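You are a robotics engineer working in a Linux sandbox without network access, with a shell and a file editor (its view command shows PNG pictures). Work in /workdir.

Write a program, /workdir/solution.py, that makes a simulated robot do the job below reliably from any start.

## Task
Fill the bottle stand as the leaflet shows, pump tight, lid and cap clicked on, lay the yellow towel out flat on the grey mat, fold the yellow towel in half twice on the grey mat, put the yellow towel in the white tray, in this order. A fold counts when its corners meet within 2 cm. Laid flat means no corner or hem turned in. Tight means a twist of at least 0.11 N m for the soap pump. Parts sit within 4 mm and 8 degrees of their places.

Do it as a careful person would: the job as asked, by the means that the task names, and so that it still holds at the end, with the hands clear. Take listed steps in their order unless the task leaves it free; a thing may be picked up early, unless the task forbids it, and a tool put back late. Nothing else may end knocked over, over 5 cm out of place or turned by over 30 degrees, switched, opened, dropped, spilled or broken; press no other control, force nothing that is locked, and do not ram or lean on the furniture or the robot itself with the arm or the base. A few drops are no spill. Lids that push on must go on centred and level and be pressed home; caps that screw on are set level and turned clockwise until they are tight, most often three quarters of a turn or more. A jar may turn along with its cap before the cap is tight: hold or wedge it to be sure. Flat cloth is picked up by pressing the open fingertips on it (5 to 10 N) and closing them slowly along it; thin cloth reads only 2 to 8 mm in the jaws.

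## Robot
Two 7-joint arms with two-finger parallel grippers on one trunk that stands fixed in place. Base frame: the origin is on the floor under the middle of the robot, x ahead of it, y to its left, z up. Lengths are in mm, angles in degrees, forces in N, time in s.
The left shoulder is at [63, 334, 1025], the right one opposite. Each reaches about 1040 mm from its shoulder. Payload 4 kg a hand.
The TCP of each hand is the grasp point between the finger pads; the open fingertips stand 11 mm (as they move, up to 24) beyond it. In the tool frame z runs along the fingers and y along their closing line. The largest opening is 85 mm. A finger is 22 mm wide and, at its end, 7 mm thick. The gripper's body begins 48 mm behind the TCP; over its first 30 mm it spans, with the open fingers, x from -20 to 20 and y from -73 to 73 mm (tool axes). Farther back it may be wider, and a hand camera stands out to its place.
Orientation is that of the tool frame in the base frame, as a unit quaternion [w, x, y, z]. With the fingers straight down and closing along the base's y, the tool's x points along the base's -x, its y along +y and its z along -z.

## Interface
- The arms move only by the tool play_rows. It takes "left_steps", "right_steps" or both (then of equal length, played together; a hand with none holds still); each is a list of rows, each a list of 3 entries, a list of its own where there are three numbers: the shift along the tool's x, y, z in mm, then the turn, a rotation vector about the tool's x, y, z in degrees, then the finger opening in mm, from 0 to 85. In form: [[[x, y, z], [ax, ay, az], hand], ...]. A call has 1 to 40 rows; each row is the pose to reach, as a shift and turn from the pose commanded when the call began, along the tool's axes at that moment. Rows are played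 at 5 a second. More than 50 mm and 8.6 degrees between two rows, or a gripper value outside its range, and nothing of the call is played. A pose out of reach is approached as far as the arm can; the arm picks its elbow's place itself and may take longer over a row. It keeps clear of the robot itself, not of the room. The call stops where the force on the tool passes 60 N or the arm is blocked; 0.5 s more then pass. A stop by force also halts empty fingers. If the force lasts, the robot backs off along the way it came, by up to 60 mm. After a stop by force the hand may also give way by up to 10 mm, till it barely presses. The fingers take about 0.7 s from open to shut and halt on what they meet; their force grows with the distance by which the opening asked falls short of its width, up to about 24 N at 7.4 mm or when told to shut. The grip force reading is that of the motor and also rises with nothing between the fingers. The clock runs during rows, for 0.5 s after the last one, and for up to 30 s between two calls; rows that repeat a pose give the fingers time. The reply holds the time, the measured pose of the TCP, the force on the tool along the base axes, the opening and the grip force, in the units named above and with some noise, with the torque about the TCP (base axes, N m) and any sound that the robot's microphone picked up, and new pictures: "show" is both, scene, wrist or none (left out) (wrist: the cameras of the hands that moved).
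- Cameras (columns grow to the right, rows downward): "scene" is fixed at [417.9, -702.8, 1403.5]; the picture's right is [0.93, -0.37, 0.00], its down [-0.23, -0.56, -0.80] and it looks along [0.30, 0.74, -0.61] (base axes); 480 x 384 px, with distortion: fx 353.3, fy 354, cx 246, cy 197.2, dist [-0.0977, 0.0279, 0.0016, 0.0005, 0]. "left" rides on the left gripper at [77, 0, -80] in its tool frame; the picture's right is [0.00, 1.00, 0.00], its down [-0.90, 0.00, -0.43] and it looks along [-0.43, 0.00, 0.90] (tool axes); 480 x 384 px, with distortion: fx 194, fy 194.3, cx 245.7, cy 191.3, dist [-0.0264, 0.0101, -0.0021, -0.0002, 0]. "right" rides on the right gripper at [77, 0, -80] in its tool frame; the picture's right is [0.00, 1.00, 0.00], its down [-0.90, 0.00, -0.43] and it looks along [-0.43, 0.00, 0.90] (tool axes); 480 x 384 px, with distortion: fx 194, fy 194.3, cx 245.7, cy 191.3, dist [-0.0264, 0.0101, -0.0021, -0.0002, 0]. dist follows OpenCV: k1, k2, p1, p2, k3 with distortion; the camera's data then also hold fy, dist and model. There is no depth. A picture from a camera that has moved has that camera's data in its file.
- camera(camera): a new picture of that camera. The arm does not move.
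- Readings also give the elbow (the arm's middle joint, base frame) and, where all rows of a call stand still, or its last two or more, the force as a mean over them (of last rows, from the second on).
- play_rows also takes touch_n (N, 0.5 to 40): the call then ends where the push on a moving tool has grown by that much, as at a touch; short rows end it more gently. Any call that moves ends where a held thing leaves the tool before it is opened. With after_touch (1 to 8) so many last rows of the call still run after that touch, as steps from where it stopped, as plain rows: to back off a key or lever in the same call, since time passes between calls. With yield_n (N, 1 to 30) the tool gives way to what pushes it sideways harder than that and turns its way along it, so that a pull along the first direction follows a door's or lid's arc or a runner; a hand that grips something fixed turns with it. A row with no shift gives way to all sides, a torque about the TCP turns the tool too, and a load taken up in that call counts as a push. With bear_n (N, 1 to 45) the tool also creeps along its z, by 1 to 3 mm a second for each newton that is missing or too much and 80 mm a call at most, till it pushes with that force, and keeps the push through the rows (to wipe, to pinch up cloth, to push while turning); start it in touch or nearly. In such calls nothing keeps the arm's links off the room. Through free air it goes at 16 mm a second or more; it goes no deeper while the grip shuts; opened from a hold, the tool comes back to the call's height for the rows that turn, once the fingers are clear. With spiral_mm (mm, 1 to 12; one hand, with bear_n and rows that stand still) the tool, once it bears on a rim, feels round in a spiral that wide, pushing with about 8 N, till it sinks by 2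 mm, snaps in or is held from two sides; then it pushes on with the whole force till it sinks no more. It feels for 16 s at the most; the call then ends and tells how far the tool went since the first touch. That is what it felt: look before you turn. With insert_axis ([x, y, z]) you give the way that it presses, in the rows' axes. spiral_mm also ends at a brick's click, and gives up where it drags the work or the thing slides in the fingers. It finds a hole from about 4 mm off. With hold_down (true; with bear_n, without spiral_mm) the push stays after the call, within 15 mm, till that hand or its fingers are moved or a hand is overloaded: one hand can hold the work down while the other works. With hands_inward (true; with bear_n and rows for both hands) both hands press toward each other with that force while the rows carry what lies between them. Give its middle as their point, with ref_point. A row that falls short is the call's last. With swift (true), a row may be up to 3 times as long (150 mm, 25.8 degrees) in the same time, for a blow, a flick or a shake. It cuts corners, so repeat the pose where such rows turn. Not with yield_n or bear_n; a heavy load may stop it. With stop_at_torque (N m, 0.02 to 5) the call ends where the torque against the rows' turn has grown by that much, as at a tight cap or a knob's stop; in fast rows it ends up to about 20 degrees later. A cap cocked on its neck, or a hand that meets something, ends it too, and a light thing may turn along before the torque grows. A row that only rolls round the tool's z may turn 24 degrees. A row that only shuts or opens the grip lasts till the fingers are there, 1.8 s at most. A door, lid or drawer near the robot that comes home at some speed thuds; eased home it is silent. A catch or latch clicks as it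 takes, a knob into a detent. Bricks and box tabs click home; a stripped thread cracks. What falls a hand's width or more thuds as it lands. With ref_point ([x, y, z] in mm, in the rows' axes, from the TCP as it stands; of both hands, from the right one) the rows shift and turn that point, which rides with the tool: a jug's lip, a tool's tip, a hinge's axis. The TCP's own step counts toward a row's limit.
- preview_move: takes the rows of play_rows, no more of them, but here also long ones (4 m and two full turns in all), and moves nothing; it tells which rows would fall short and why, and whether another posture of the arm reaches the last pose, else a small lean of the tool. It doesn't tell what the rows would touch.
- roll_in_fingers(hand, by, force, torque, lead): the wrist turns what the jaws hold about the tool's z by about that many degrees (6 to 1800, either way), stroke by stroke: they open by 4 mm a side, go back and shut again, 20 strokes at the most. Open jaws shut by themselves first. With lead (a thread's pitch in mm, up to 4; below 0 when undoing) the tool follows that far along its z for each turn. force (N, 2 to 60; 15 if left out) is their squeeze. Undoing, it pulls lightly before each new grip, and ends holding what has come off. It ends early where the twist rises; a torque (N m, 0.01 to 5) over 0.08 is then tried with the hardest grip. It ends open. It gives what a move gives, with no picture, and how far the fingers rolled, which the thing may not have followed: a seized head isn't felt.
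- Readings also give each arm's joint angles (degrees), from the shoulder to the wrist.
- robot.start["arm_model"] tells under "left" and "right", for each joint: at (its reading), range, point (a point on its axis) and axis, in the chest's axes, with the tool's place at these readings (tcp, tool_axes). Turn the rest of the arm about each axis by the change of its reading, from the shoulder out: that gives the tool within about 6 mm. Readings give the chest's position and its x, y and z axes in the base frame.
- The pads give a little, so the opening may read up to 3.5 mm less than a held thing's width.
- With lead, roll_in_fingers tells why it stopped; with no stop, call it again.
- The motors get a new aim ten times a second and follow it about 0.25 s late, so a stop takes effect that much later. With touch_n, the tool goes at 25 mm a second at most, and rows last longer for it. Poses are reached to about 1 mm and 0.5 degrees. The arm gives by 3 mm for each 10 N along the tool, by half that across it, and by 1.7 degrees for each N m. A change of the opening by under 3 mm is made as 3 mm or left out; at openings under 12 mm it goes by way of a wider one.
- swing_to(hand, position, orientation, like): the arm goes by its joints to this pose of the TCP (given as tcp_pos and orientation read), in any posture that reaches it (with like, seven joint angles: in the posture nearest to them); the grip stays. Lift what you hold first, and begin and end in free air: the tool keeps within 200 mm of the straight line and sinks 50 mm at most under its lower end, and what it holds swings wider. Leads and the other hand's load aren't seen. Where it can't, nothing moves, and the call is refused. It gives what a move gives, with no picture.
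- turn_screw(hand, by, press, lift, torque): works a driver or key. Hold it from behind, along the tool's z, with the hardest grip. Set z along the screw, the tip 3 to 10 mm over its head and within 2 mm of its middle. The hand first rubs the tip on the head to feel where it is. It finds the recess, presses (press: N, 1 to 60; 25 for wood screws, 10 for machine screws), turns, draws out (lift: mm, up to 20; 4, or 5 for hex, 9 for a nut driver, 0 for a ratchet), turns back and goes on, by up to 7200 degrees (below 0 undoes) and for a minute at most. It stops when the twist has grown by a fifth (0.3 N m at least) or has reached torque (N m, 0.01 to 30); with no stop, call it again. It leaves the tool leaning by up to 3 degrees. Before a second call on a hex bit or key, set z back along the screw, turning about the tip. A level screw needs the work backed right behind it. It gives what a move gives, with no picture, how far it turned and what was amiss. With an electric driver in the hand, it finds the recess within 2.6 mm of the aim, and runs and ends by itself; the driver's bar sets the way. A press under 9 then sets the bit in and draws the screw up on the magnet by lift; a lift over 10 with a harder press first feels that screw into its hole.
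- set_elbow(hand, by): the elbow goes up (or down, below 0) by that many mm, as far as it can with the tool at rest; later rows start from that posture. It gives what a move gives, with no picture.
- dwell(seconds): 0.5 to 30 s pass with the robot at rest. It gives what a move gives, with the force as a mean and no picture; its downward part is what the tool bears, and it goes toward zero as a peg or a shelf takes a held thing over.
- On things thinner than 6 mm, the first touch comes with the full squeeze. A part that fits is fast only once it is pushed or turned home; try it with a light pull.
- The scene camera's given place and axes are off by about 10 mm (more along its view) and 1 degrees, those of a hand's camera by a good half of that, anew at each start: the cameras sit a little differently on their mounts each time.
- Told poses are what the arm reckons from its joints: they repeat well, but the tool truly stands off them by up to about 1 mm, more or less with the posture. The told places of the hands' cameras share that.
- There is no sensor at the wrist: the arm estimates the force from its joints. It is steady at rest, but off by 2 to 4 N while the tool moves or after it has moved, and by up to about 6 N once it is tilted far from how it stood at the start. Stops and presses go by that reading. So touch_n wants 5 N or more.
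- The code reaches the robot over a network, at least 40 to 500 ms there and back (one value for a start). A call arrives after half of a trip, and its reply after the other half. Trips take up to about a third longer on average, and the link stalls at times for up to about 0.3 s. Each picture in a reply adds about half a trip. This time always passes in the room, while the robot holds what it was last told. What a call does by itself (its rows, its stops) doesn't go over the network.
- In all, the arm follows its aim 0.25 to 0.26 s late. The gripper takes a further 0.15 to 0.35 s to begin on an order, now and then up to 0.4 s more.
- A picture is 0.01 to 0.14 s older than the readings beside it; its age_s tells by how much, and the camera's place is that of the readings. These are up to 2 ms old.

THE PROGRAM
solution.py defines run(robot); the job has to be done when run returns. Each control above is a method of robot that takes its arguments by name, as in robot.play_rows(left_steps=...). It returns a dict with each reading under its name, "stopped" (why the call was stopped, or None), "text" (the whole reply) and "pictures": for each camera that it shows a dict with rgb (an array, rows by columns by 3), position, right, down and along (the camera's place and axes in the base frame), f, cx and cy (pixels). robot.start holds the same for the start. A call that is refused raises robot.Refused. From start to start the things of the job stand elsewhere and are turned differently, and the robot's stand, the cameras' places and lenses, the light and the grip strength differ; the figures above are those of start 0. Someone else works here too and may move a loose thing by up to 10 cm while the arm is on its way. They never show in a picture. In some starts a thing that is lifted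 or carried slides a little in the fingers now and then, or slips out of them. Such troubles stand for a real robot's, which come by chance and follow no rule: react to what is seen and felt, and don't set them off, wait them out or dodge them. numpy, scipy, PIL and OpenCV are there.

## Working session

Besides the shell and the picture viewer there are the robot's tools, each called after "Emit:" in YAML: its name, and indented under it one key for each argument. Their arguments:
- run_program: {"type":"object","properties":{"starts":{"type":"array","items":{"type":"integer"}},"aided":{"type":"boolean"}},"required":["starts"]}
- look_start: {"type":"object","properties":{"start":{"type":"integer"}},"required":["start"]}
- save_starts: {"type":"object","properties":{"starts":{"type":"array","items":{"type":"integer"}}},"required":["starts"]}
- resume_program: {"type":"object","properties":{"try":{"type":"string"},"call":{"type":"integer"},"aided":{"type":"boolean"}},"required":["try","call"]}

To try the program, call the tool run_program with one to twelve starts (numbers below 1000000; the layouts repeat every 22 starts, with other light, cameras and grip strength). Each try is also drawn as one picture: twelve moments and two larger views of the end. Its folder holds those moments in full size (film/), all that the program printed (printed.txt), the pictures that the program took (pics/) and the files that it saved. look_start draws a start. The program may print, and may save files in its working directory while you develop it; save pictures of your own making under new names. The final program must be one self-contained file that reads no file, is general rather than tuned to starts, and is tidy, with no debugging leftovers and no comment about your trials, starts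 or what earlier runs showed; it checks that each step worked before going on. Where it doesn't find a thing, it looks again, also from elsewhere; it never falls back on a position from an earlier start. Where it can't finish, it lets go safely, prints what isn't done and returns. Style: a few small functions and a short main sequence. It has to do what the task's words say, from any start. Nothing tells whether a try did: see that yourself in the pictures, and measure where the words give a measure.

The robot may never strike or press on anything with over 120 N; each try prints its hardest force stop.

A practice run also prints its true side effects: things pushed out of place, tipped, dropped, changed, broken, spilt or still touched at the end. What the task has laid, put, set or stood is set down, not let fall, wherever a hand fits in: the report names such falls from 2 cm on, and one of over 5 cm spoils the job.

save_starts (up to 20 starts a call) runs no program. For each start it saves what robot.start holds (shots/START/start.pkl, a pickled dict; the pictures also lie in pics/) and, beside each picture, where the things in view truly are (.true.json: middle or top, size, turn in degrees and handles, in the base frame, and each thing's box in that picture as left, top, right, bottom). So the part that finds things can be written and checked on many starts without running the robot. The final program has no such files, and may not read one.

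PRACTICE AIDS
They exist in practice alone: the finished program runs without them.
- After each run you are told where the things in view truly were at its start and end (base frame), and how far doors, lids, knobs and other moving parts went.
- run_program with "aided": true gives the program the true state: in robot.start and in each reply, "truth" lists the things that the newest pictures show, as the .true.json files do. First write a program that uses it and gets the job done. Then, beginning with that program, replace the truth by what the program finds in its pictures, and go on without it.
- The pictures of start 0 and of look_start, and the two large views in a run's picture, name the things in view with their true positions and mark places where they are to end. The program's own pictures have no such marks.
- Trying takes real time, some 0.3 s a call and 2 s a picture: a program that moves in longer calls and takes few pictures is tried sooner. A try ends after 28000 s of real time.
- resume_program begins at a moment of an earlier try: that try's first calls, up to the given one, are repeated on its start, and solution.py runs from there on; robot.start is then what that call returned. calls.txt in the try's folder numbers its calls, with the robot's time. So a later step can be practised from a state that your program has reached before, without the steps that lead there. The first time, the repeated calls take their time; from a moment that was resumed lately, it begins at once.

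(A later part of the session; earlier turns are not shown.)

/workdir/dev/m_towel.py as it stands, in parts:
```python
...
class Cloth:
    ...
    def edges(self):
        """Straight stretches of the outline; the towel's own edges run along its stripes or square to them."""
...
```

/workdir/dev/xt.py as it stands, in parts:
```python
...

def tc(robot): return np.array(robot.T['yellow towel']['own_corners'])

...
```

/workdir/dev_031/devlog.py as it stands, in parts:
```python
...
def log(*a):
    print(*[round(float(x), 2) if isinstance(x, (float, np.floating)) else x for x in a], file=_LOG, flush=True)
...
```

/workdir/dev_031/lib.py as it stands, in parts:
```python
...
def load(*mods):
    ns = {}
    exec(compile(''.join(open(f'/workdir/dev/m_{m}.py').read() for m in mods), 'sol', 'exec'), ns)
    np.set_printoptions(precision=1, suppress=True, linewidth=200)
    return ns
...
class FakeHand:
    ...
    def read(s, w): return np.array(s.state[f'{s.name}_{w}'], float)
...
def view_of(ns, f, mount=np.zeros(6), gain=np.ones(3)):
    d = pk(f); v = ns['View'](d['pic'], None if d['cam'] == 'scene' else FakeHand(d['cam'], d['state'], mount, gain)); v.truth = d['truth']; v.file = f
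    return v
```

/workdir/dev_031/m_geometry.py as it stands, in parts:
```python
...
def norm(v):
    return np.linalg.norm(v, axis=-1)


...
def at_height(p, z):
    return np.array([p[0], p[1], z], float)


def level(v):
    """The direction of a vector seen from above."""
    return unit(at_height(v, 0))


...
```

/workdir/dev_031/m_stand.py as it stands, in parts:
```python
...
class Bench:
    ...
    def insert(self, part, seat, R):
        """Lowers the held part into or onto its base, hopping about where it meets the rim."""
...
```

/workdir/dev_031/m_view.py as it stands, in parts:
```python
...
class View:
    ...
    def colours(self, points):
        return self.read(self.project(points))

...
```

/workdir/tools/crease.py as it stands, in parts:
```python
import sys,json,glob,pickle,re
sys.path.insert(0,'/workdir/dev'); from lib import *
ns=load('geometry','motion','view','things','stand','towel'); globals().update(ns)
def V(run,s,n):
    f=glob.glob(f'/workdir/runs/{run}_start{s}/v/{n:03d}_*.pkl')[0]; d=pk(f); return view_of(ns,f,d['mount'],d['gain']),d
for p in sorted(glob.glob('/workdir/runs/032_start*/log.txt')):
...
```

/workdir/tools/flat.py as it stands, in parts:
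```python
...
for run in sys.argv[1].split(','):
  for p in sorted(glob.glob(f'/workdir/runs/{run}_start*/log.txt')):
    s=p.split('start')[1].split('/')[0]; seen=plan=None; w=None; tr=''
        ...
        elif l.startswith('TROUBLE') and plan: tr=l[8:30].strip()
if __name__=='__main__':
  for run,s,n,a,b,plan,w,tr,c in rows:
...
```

View /workdir/viz/a.png

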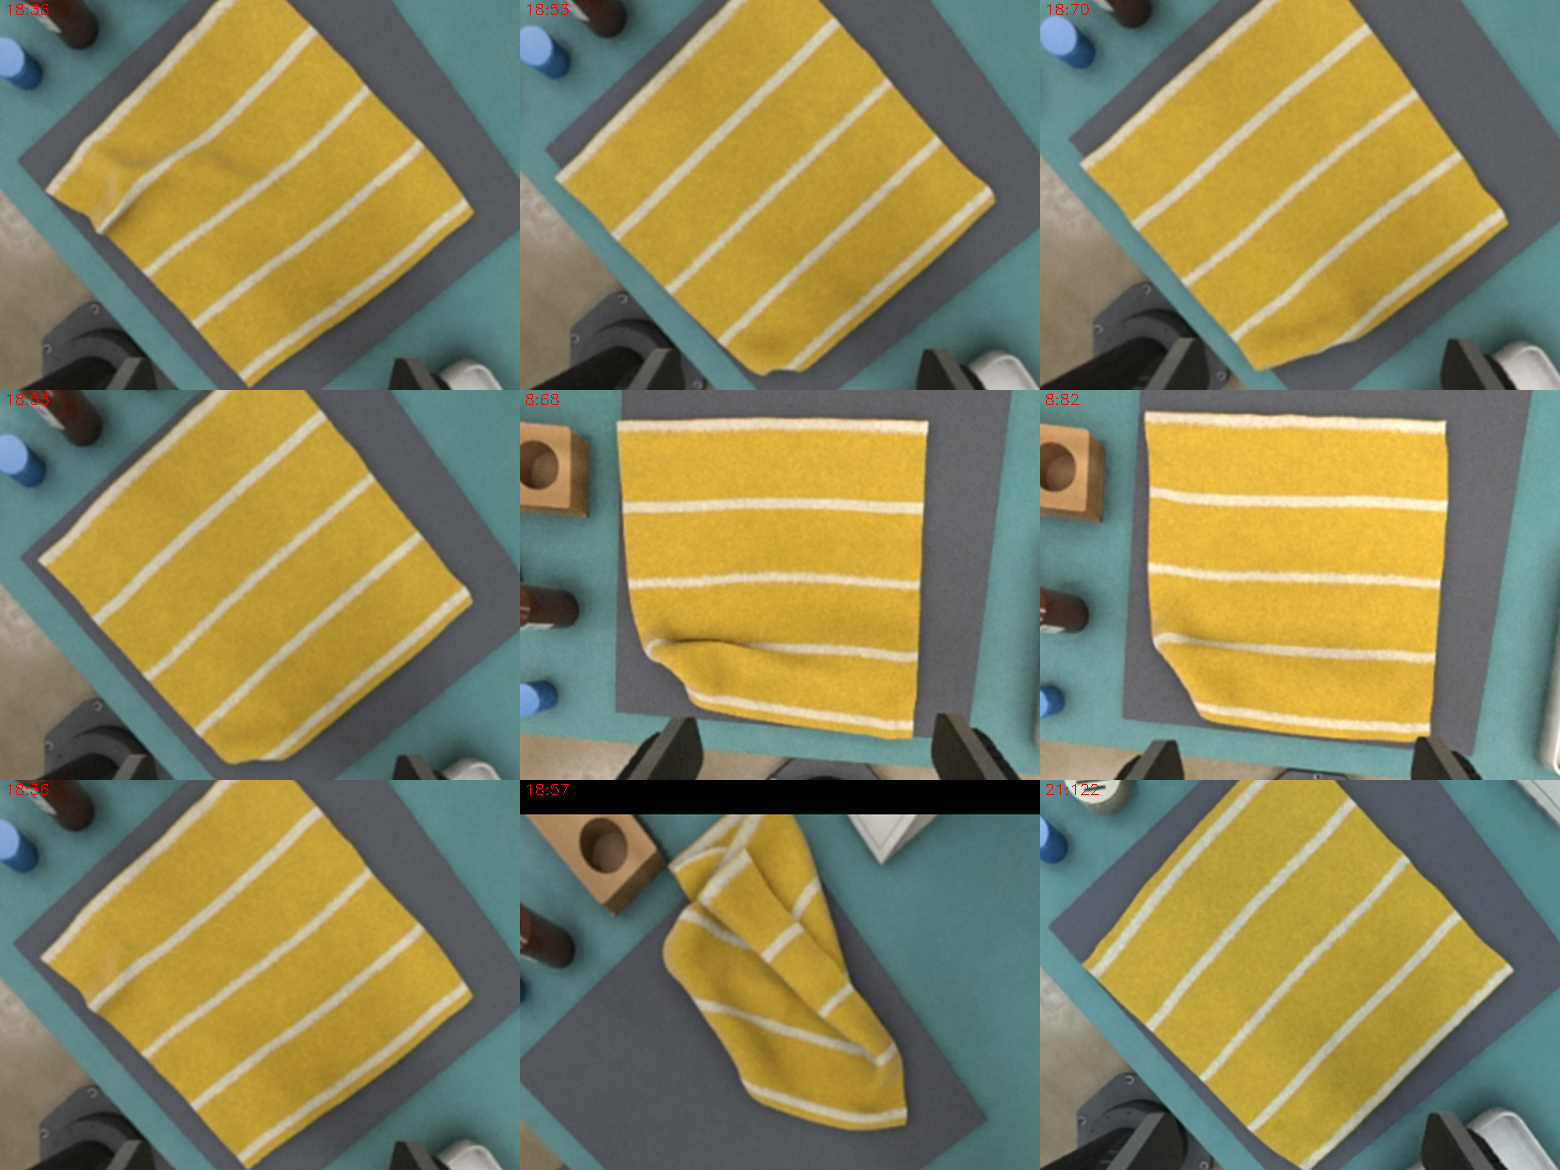

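```bash
cd /workdir
cat > tools/cp.py <<'E'
import sys,json,glob,pickle,re,cv2
sys.path.insert(0,'/workdir/dev'); from lib import *
ns=load('geometry','motion','view','things','stand','towel'); globals().update(ns)
def V(run,s,n):
    f=glob.glob(f'/workdir/runs/{run}_start{s}/v/{n:03d}_*.pkl')[0]; d=pk(f); v=view_of(ns,f,d['mount'],d['gain']); v.own=np.array([t for t in d['truth'] if 'towel' in t['name']][0]['own_corners']); return v
def cases(runs,tags):
  "name, view, corner, inward along two sides, tag"
  for run in runs:
    for p in sorted(glob.glob(f'/workdir/runs/{run}_start*/log.txt')):
        s=int(p.split('start')[1].split('/')[0])
        for l in open(p):
            if l[:2] in tags and l[2]==' ':
                d=json.loads(l[3:]); w=np.array(d['quad'])
                if l[:2]=='F1':
                    for k,n in enumerate(d['pics']): yield f'{s}:{n}',V(run,s,n),w[k],level(w[3-k]-w[k]),level(w[1-k]-w[k]),'F1'
                elif d['pics']: yield f'{s}:{d["pics"][0]}',V(run,s,d['pics'][0]),w[0],level(w[3]-w[0]),level(w[1]-w[0]),l[:2]
def patch(v,c,a,b,z,lo=-35,hi=70,px=0.4):
    g=np.arange(lo,hi,px); P=at_height(c,744+z)+g[:,None,None]*a+g[None,:,None]*b
    return v.colours(P),(lambda q:(np.linalg.lstsq(np.c_[a[:2],b[:2]],(q-c)[:2],rcond=None)[0]-lo)/px)
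if __name__=='__main__':
    T=[]
    for name,v,c,a,b,tag in cases(sys.argv[1].split(','),sys.argv[2].split(',')):
        im,to=patch(v,c,a,b,int(sys.argv[3])); r=np.clip((im[...,0]/np.percentile(im[...,0],80)-0.45)*400,0,255).astype(np.uint8); r=cv2.cvtColor(r,cv2.COLOR_GRAY2BGR)
        if len(sys.argv)>5: r=np.clip(im[...,::-1],0,255).astype(np.uint8).copy()
        for q in sorted(v.own[norm(v.own-c)<70],key=lambda q:q[2]):
            y,x=to(q); cv2.circle(r,(int(x),int(y)),2,(0,0,255) if q[2]>749 else (255,128,0),-1)
        cv2.putText(r,name,(3,12),0,0.45,(0,255,0),1); T.append(r)
    cols=int(sys.argv[4])
    while len(T)%cols: T.append(np.zeros_like(T[0]))
    cv2.imwrite('/workdir/viz/a.png',np.vstack([np.hstack(T[i:i+cols]) for i in range(0,len(T),cols)]))
E
python3 tools/cp.py 032 F1 12 6
```

```text
(no output)
```

View /workdir/viz/a.png

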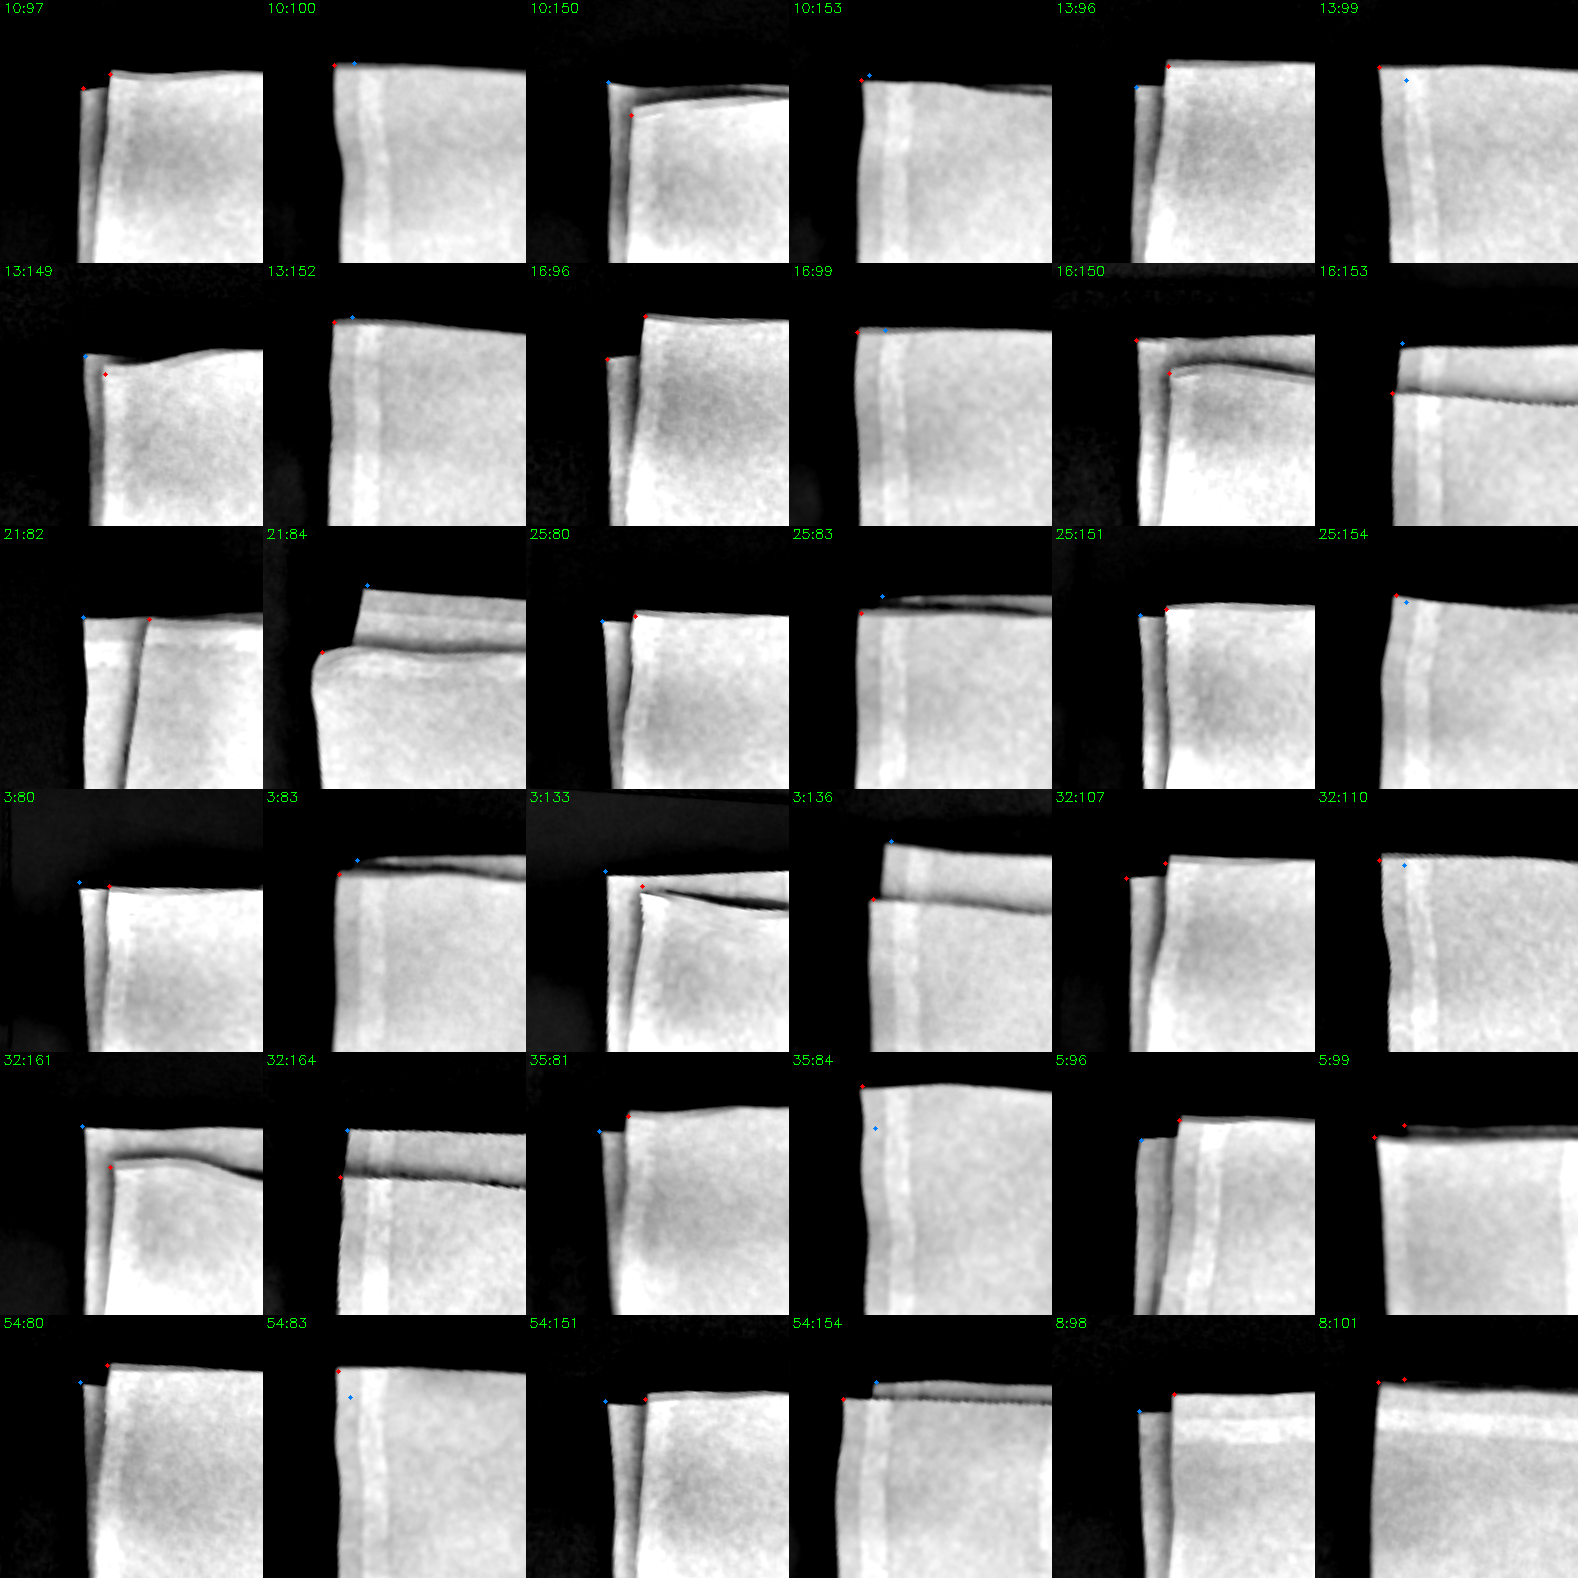

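```bash
cd /workdir && python3 tools/cp.py 032 F2,F3 18 6 && cp viz/a.png viz/b1.png && python3 tools/cp.py 032 F2,F3 18 6 c && python3 -c "
import cv2,numpy as np
cv2.imwrite('viz/a.png',np.vstack([cv2.imread('viz/b1.png'),cv2.imread('viz/a.png')]))"
```

```text
(no output)
```

View /workdir/viz/a.png

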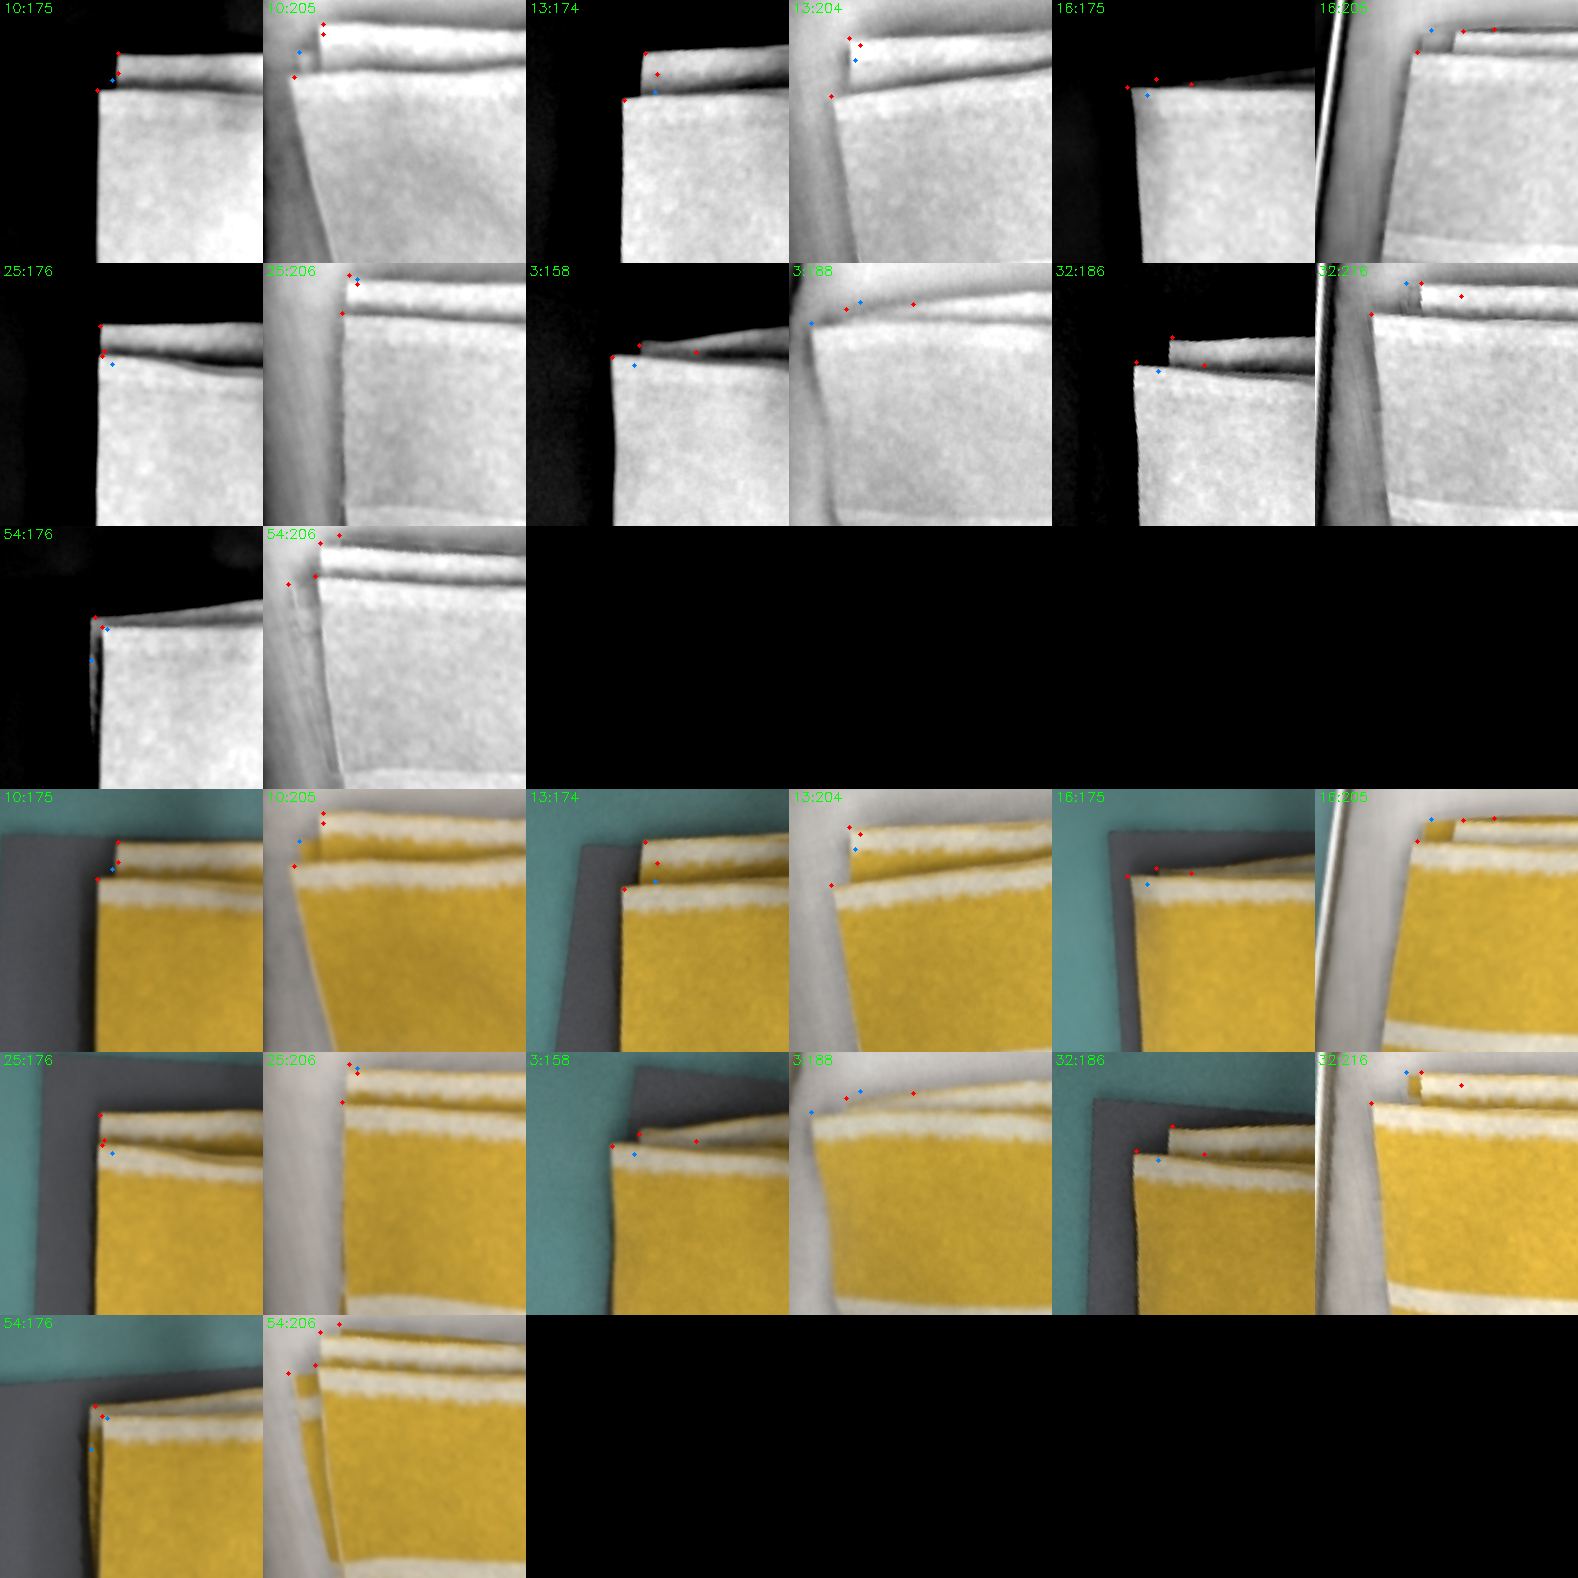

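```bash
cd /workdir && cat > dev/lay_try.py <<'E'
def layer_corners(view, corner, first, second):
    """The top layer's corner in a close view, and the corners of lower layers that peep out; the two ways run inward along its edges."""
    steps = np.arange(-36.0, 76.0, 0.7)
    grid = corner + steps[:, None, None] * first + steps[:, None] * second
    red, _, blue = np.moveaxis(np.log(view.colours(grid) + 4), -1, 0)
    warm = red - blue
    ground = np.percentile(warm[:20, 30:], 70)
    cloth = ndimage.gaussian_filter(warm, 1) > max(ground + 0.06, 0.09)
    shade = red + 0.055 * np.minimum(warm, 1.4) - 0.5 * ~cloth

    def edge(shade, start):
        """The first darkening on the way out, on lines from the start on: its place and slope."""
        smooth = ndimage.gaussian_filter(shade, (0.8, 2.5))
        drop = np.roll(smooth, -3, 0) - np.roll(smooth, 2, 0)
        lines = np.nonzero((steps > start + 4) & (steps < start + 26))[0]
        peaks = (drop > 0.1) & (drop >= ndimage.maximum_filter1d(drop, 5, 0)) & (steps[:, None] < 50)
        places = steps[len(steps) - 1 - peaks[::-1, lines].argmax(0)]
        slope = np.clip(stats.theilslopes(places, steps[lines])[0], -0.25, 0.25)
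        return np.median(places - slope * (steps[lines] - start)), slope

    u = 30
    for _ in range(3):
        v, side_slope = edge(shade.T, u)
        u, front_slope = edge(shade, v)
    du, dv = steps[:, None] - u, steps - v
    lower = []
    for out, along in ((front_slope * dv - du, dv), (side_slope * du - dv, du)):
        strip = ndimage.binary_opening(cloth & (out > 1.5), np.ones((4, 4))) & (along < 34)
        if strip.any():
            lower.append(grid[strip][(du + dv)[strip].argmin()])
    return corner + u * first + v * second, lower
E
cat > tools/lt.py <<'E'
from cp import *
from scipy import stats
exec(open('/workdir/dev/lay_try.py').read())
E=[]
for name,v,c,a,b,tag in cases(sys.argv[1].split(','),sys.argv[2].split(',')):
    top,low=layer_corners(v,at_height(c,744+int(sys.argv[3])),a,b)
    L=lambda q:np.linalg.lstsq(np.c_[a[:2],b[:2]],(q-c)[:2],rcond=None)[0]
    own=v.own[norm(v.own-c)<70]; T=np.array([L(q) for q in own]); k=norm(T-L(top)).argmin()
    f=lambda x:str(np.round(x).astype(int).tolist()).replace(' ','')
    pts=np.array([L(top)]+[L(q) for q in low])
    print(tag,name,'top err',f(L(top)-T[k]),'true others',f(np.delete(T,k,0)-T[k]),'found',f(pts[1:]-pts[0]),'spread',int(norm(T[:,None]-T).max()),int(norm(pts[:,None]-pts).max()))
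E
python3 tools/lt.py 032 F1 12; python3 tools/lt.py 032 F2,F3 16; sed -n 1,25p dev/m_geometry.py
```

```text
F1 10:97 top err [-2,-1] true others [[6,-11]] found [[7,-11]] spread 12 13
F1 10:100 top err [-3,-1] true others [[-1,8]] found [] spread 8 0
F1 10:150 top err [-4,-1] true others [[-13,-9]] found [[-10,-9],[-10,-9]] spread 15 13
F1 10:153 top err [-2,-1] true others [[-2,3]] found [] spread 3 0
F1 13:96 top err [-4,-2] true others [[8,-13]] found [[10,-11]] spread 15 15
F1 13:99 top err [-2,0] true others [[5,11]] found [] spread 11 0
F1 13:149 top err [-3,-1] true others [[-7,-8]] found [[-6,-8],[-6,-8]] spread 10 9
F1 13:152 top err [-4,-2] true others [[-2,7]] found [] spread 7 0
F1 16:96 top err [-3,-3] true others [[17,-15]] found [[17,-13]] spread 22 21
F1 16:99 top err [-4,-1] true others [[-1,11]] found [] spread 11 0
F1 16:150 top err [-3,0] true others [[-13,-13]] found [[-13,-13],[-13,-13]] spread 18 17
F1 16:153 top err [0,-1] true others [[-20,4]] found [[-19,4]] spread 20 19
F1 21:82 top err [-3,0] true others [[-1,-26]] found [[1,-26]] spread 26 26
F1 21:84 top err [-3,-5] true others [[-27,18]] found [[-25,21]] spread 32 32
F1 25:80 top err [-4,-1] true others [[2,-13]] found [[5,-11]] spread 13 12
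F1 25:83 top err [-3,-4] true others [[-6,8]] found [[-4,9]] spread 10 9
F1 25:151 top err [-3,0] true others [[3,-10]] found [[5,-11]] spread 10 12
F1 25:154 top err [-1,-2] true others [[3,4]] found [] spread 4 0
F1 3:80 top err [-1,-1] true others [[-2,-12]] found [[1,-11]] spread 12 10
F1 3:83 top err [-2,-3] true others [[-5,7]] found [[-5,7]] spread 8 8
F1 3:133 top err [2,0] true others [[-6,-15]] found [[-7,-14],[-7,-14]] spread 15 16
F1 3:136 top err [-1,-4] true others [[-24,7]] found [[-23,8]] spread 24 23
F1 32:107 top err [-4,0] true others [[6,-15]] found [[9,-14]] spread 16 16
F1 32:110 top err [-4,-1] true others [[2,10]] found [] spread 10 0
F1 32:161 top err [-4,2] true others [[-16,-11]] found [[-13,-13],[-13,-13]] spread 19 17
F1 32:164 top err [0,-1] true others [[-19,3]] found [[-20,4]] spread 19 20
F1 35:81 top err [-4,-2] true others [[6,-11]] found [[10,-9]] spread 12 13
F1 35:84 top err [0,-2] true others [[17,5]] found [] spread 17 0
F1 5:96 top err [-3,-1] true others [[8,-15]] found [[10,-16]] spread 17 18
F1 5:99 top err [-3,-1] true others [[-5,12]] found [[-3,12]] spread 12 12
F1 54:80 top err [-3,-1] true others [[7,-11]] found [[9,-9]] spread 12 12
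F1 54:83 top err [-3,-2] true others [[10,5]] found [] spread 11 0
F1 54:151 top err [-5,0] true others [[1,-16]] found [[6,-15]] spread 16 16
F1 54:154 top err [-2,-1] true others [[-7,13]] found [[-6,13]] spread 14 14
F1 8:98 top err [-2,-1] true others [[7,-14]] found [[8,-14]] spread 15 15
F1 8:101 top err [-2,-1] true others [[-1,10]] found [] spread 10 0
F2 10:175 top err [-1,-1] true others [[-4,6],[-7,8],[-15,9]] found [[-14,8],[24,-4]] spread 17 39
F3 10:205 top err [-2,-4] true others [[-10,2],[-17,12],[-21,11]] found [[-20,15]] spread 23 25
F2 13:174 top err [-2,-3] true others [[-3,12],[-10,13],[-19,8]] found [[-18,11]] spread 20 21
F3 13:204 top err [-1,0] true others [[-14,10],[-21,11],[-23,7]] found [[-24,9]] spread 24 25
F2 16:175 top err [0,1] true others [[3,8],[-1,26],[-3,12]] found [] spread 25 0
F3 16:205 top err [0,-2] true others [[-9,5],[-9,30],[-9,18]] found [[-12,-28],[-12,-28]] spread 31 30
F2 25:176 top err [-1,-3] true others [[3,4],[-2,1],[-12,-1]] found [[-13,2]] spread 15 12
F3 25:206 top err [8,-1] true others [[-13,6],[-11,6],[-15,3]] found [[-22,5]] spread 15 22
F2 3:158 top err [-4,-1] true others [[3,9],[-2,33],[-5,11]] found [[-5,12]] spread 33 12
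F3 3:188 top err [0,-2] true others [[-9,19],[-8,41],[-6,14]] found [[-25,-8],[-25,-8]] spread 41 26
F2 32:186 top err [-1,-3] true others [[4,9],[1,27],[-10,14]] found [[-10,16]] spread 27 18
F3 32:216 top err [6,-1] true others [[-12,14],[-7,36],[-12,20]] found [[-7,2],[-1,-18]] spread 36 21
F2 54:176 top err [0,0] true others [[13,-5],[1,2],[-4,-3]] found [[-6,-4],[-6,-4]] spread 17 7
F3 54:206 top err [9,1] true others [[3,-11],[-16,10],[-13,2]] found [[-5,-8],[-5,-8]] spread 28 9
from collections import namedtuple
from contextlib import suppress
from functools import lru_cache, partial
from itertools import product, repeat
from operator import itemgetter

import cv2
import numpy as np
from scipy import ndimage
from scipy.optimize import least_squares
from scipy.spatial import ConvexHull
from scipy.spatial.distance import cdist
from scipy.spatial.transform import Rotation

UP = np.array([0.0, 0.0, 1.0])


class Trouble(Exception):
    """A step did not work."""


class OutOfReach(Trouble):
    """An arm fell short of a pose."""
```

```bash
cd /workdir; ls; wc -l dev/*.py; cat tools/build.sh; cat dev/m_geometry.py
```

```text
__pycache__
dev
dev_021
dev_022
dev_025
dev_027
dev_028
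dev_029
dev_031
pics
runs
shots
solution.py
start0
sur
tools
viz
    31 dev/base0.py
    47 dev/devlog.py
    31 dev/lay_try.py
    30 dev/lib.py
   164 dev/m_geometry.py
   225 dev/m_motion.py
   490 dev/m_stand.py
   118 dev/m_things.py
   539 dev/m_towel.py
   189 dev/m_view.py
   273 dev/old2_motion.py
   190 dev/old2_view.py
   177 dev/old_motion.py
   363 dev/old_towel.py
    23 dev/x1.py
     9 dev/x10.py
    15 dev/x11.py
    17 dev/x12.py
    16 dev/x13.py
    17 dev/x14.py
    17 dev/x15.py
    16 dev/x16.py
    22 dev/x17.py
    16 dev/x18.py
    14 dev/x19.py
    34 dev/x2.py
    16 dev/x20.py
    15 dev/x21.py
    62 dev/x3.py
    63 dev/x4.py
    78 dev/x5.py
    80 dev/x6.py
    34 dev/x7.py
    30 dev/x8.py
    40 dev/x9.py
    77 dev/xc.py
   113 dev/xt.py
  3691 total
cd /workdir; x=$1; cat dev/m_geometry.py dev/m_motion.py dev/m_view.py dev/m_things.py dev/m_stand.py $(ls dev/m_towel.py dev/m_main.py 2>/dev/null) dev/devlog.py dev/xt.py dev/$x.py > solution.py; python3 -m py_compile solution.py && wc -l solution.py
from collections import namedtuple
from contextlib import suppress
from functools import lru_cache, partial
from itertools import product, repeat
from operator import itemgetter

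import cv2
import numpy as np
from scipy import ndimage
from scipy.optimize import least_squares
from scipy.spatial import ConvexHull
from scipy.spatial.distance import cdist
from scipy.spatial.transform import Rotation

UP = np.array([0.0, 0.0, 1.0])


class Trouble(Exception):
    """A step did not work."""


class OutOfReach(Trouble):
    """An arm fell short of a pose."""


# ---------------------------------------------------------------- geometry

def norm(v):
    return np.linalg.norm(v, axis=-1)


def unit(v):
    v = np.asarray(v, float)
    return v / np.maximum(norm(v), 1e-9)[..., None]


def cross(a, b):
    return np.array([a[1] * b[2] - a[2] * b[1], a[2] * b[0] - a[0] * b[2], a[0] * b[1] - a[1] * b[0]])


def wrap(angle, period=360.0):
    return (angle + period / 2) % period - period / 2


def angle_between(a, b):
    return np.degrees(np.arctan2(norm(cross(a, b)), a @ b))


def heading(v):
    return np.degrees(np.arctan2(v[1], v[0]))


def toward(azimuth):
    return np.array([np.cos(np.radians(azimuth)), np.sin(np.radians(azimuth)), 0.0])


def at_height(p, z):
    return np.array([p[0], p[1], z], float)


def level(v):
    """The direction of a vector seen from above."""
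    return unit(at_height(v, 0))


def turn(vector):
    """Rotation matrix of a rotation vector in degrees."""
    return cv2.Rodrigues(np.radians(np.asarray(vector, float)))[0]


def turn_of(R):
    return np.degrees(Rotation.from_matrix(R).as_rotvec())


def swing_between(a, b):
    """The smallest rotation that takes one direction to another."""
    return turn(unit(cross(a, b)) * angle_between(a, b))


def lean(azimuth, tilt):
    """The rotation that swings fingers from straight down toward the azimuth."""
    return turn(-tilt * toward(azimuth + 90))


def aim(azimuth, tilt=0.0):
    """Tool axes: camera side toward the azimuth, fingers leaning that way from straight down."""
    return lean(azimuth, tilt) @ turn(azimuth * UP) @ np.diag([1.0, -1.0, -1.0])


def blend(first, second, share):
    return first @ turn(turn_of(first.T @ second) * share)


def chain(corners, count):
    """Points spread along each leg of a broken line."""
    corners = np.asarray(corners, float)
    return np.concatenate([np.linspace(a, b, count) for a, b in zip(corners[:-1], corners[1:])])


def block(xs, ys, zs):
    """The corners of a box."""
    return np.array(list(product(xs, ys, zs)), float)


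def drum(*rings, step=15):
    """Points on rings about the z axis, each given as radius and height."""
    return np.array([radius * toward(a) + z * UP for radius, z in rings for a in range(0, 360, step)])


class Solid:
    """A convex body and the test for its colour."""

    def __init__(self, points, colour=None):
        self.points, self.colour = points, colour
        faces = np.unique(ConvexHull(points).equations.round(3), axis=0)
        self.normals, self.offsets = faces[:, :3], faces[:, 3]

    def gap(self, points):
        return (points @ self.normals.T + self.offsets).max(-1)

    def meets(self, eye, points, margin):
        """Which of the lines from the eye to the points pass through it."""
        rate = (points - eye) @ self.normals.T
        share = (margin - self.normals @ eye - self.offsets) / np.where(abs(rate) > 1e-9, rate, 1e-9)
        return np.where(rate < 0, share, 0).max(-1) < np.where(rate >= 0, share, 1).min(-1, initial=1)


class Body:
    """Solids with a place and axes. Things stand along their z and face their x."""

    def __init__(self, solids, p=None, R=np.eye(3)):
        self.solids, self.p, self.R = solids, p, R

    def at(self, x, y, z=0.0):
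        return self.place(np.stack(np.broadcast_arrays(x, y, z), -1))

    def place(self, points):
        return self.p + points @ self.R.T

    def local(self, points):
        return (points - self.p) @ self.R

    def moved(self, p, R):
        return Body(self.solids, p, R)

    def points(self):
        return self.place(np.concatenate([solid.points for solid in self.solids]))

    def gap(self, points):
        return min(solid.gap(self.local(points)).min() for solid in self.solids)

    def hides(self, eye, points, margin=2.0):
        return np.any([solid.meets(self.local(eye), self.local(points), margin) for solid in self.solids], 0)

    def grid(self, reach, pitch):
        """Points of a square map: rows run along x, columns along y."""
        ticks = np.arange(-reach, reach + pitch / 2, pitch)
        return self.at(ticks[:, None], ticks[None, :])


def frame(origin, azimuth):
    """Level axes at a point."""
    return Body([], np.array(origin, float), turn(azimuth * UP))
```

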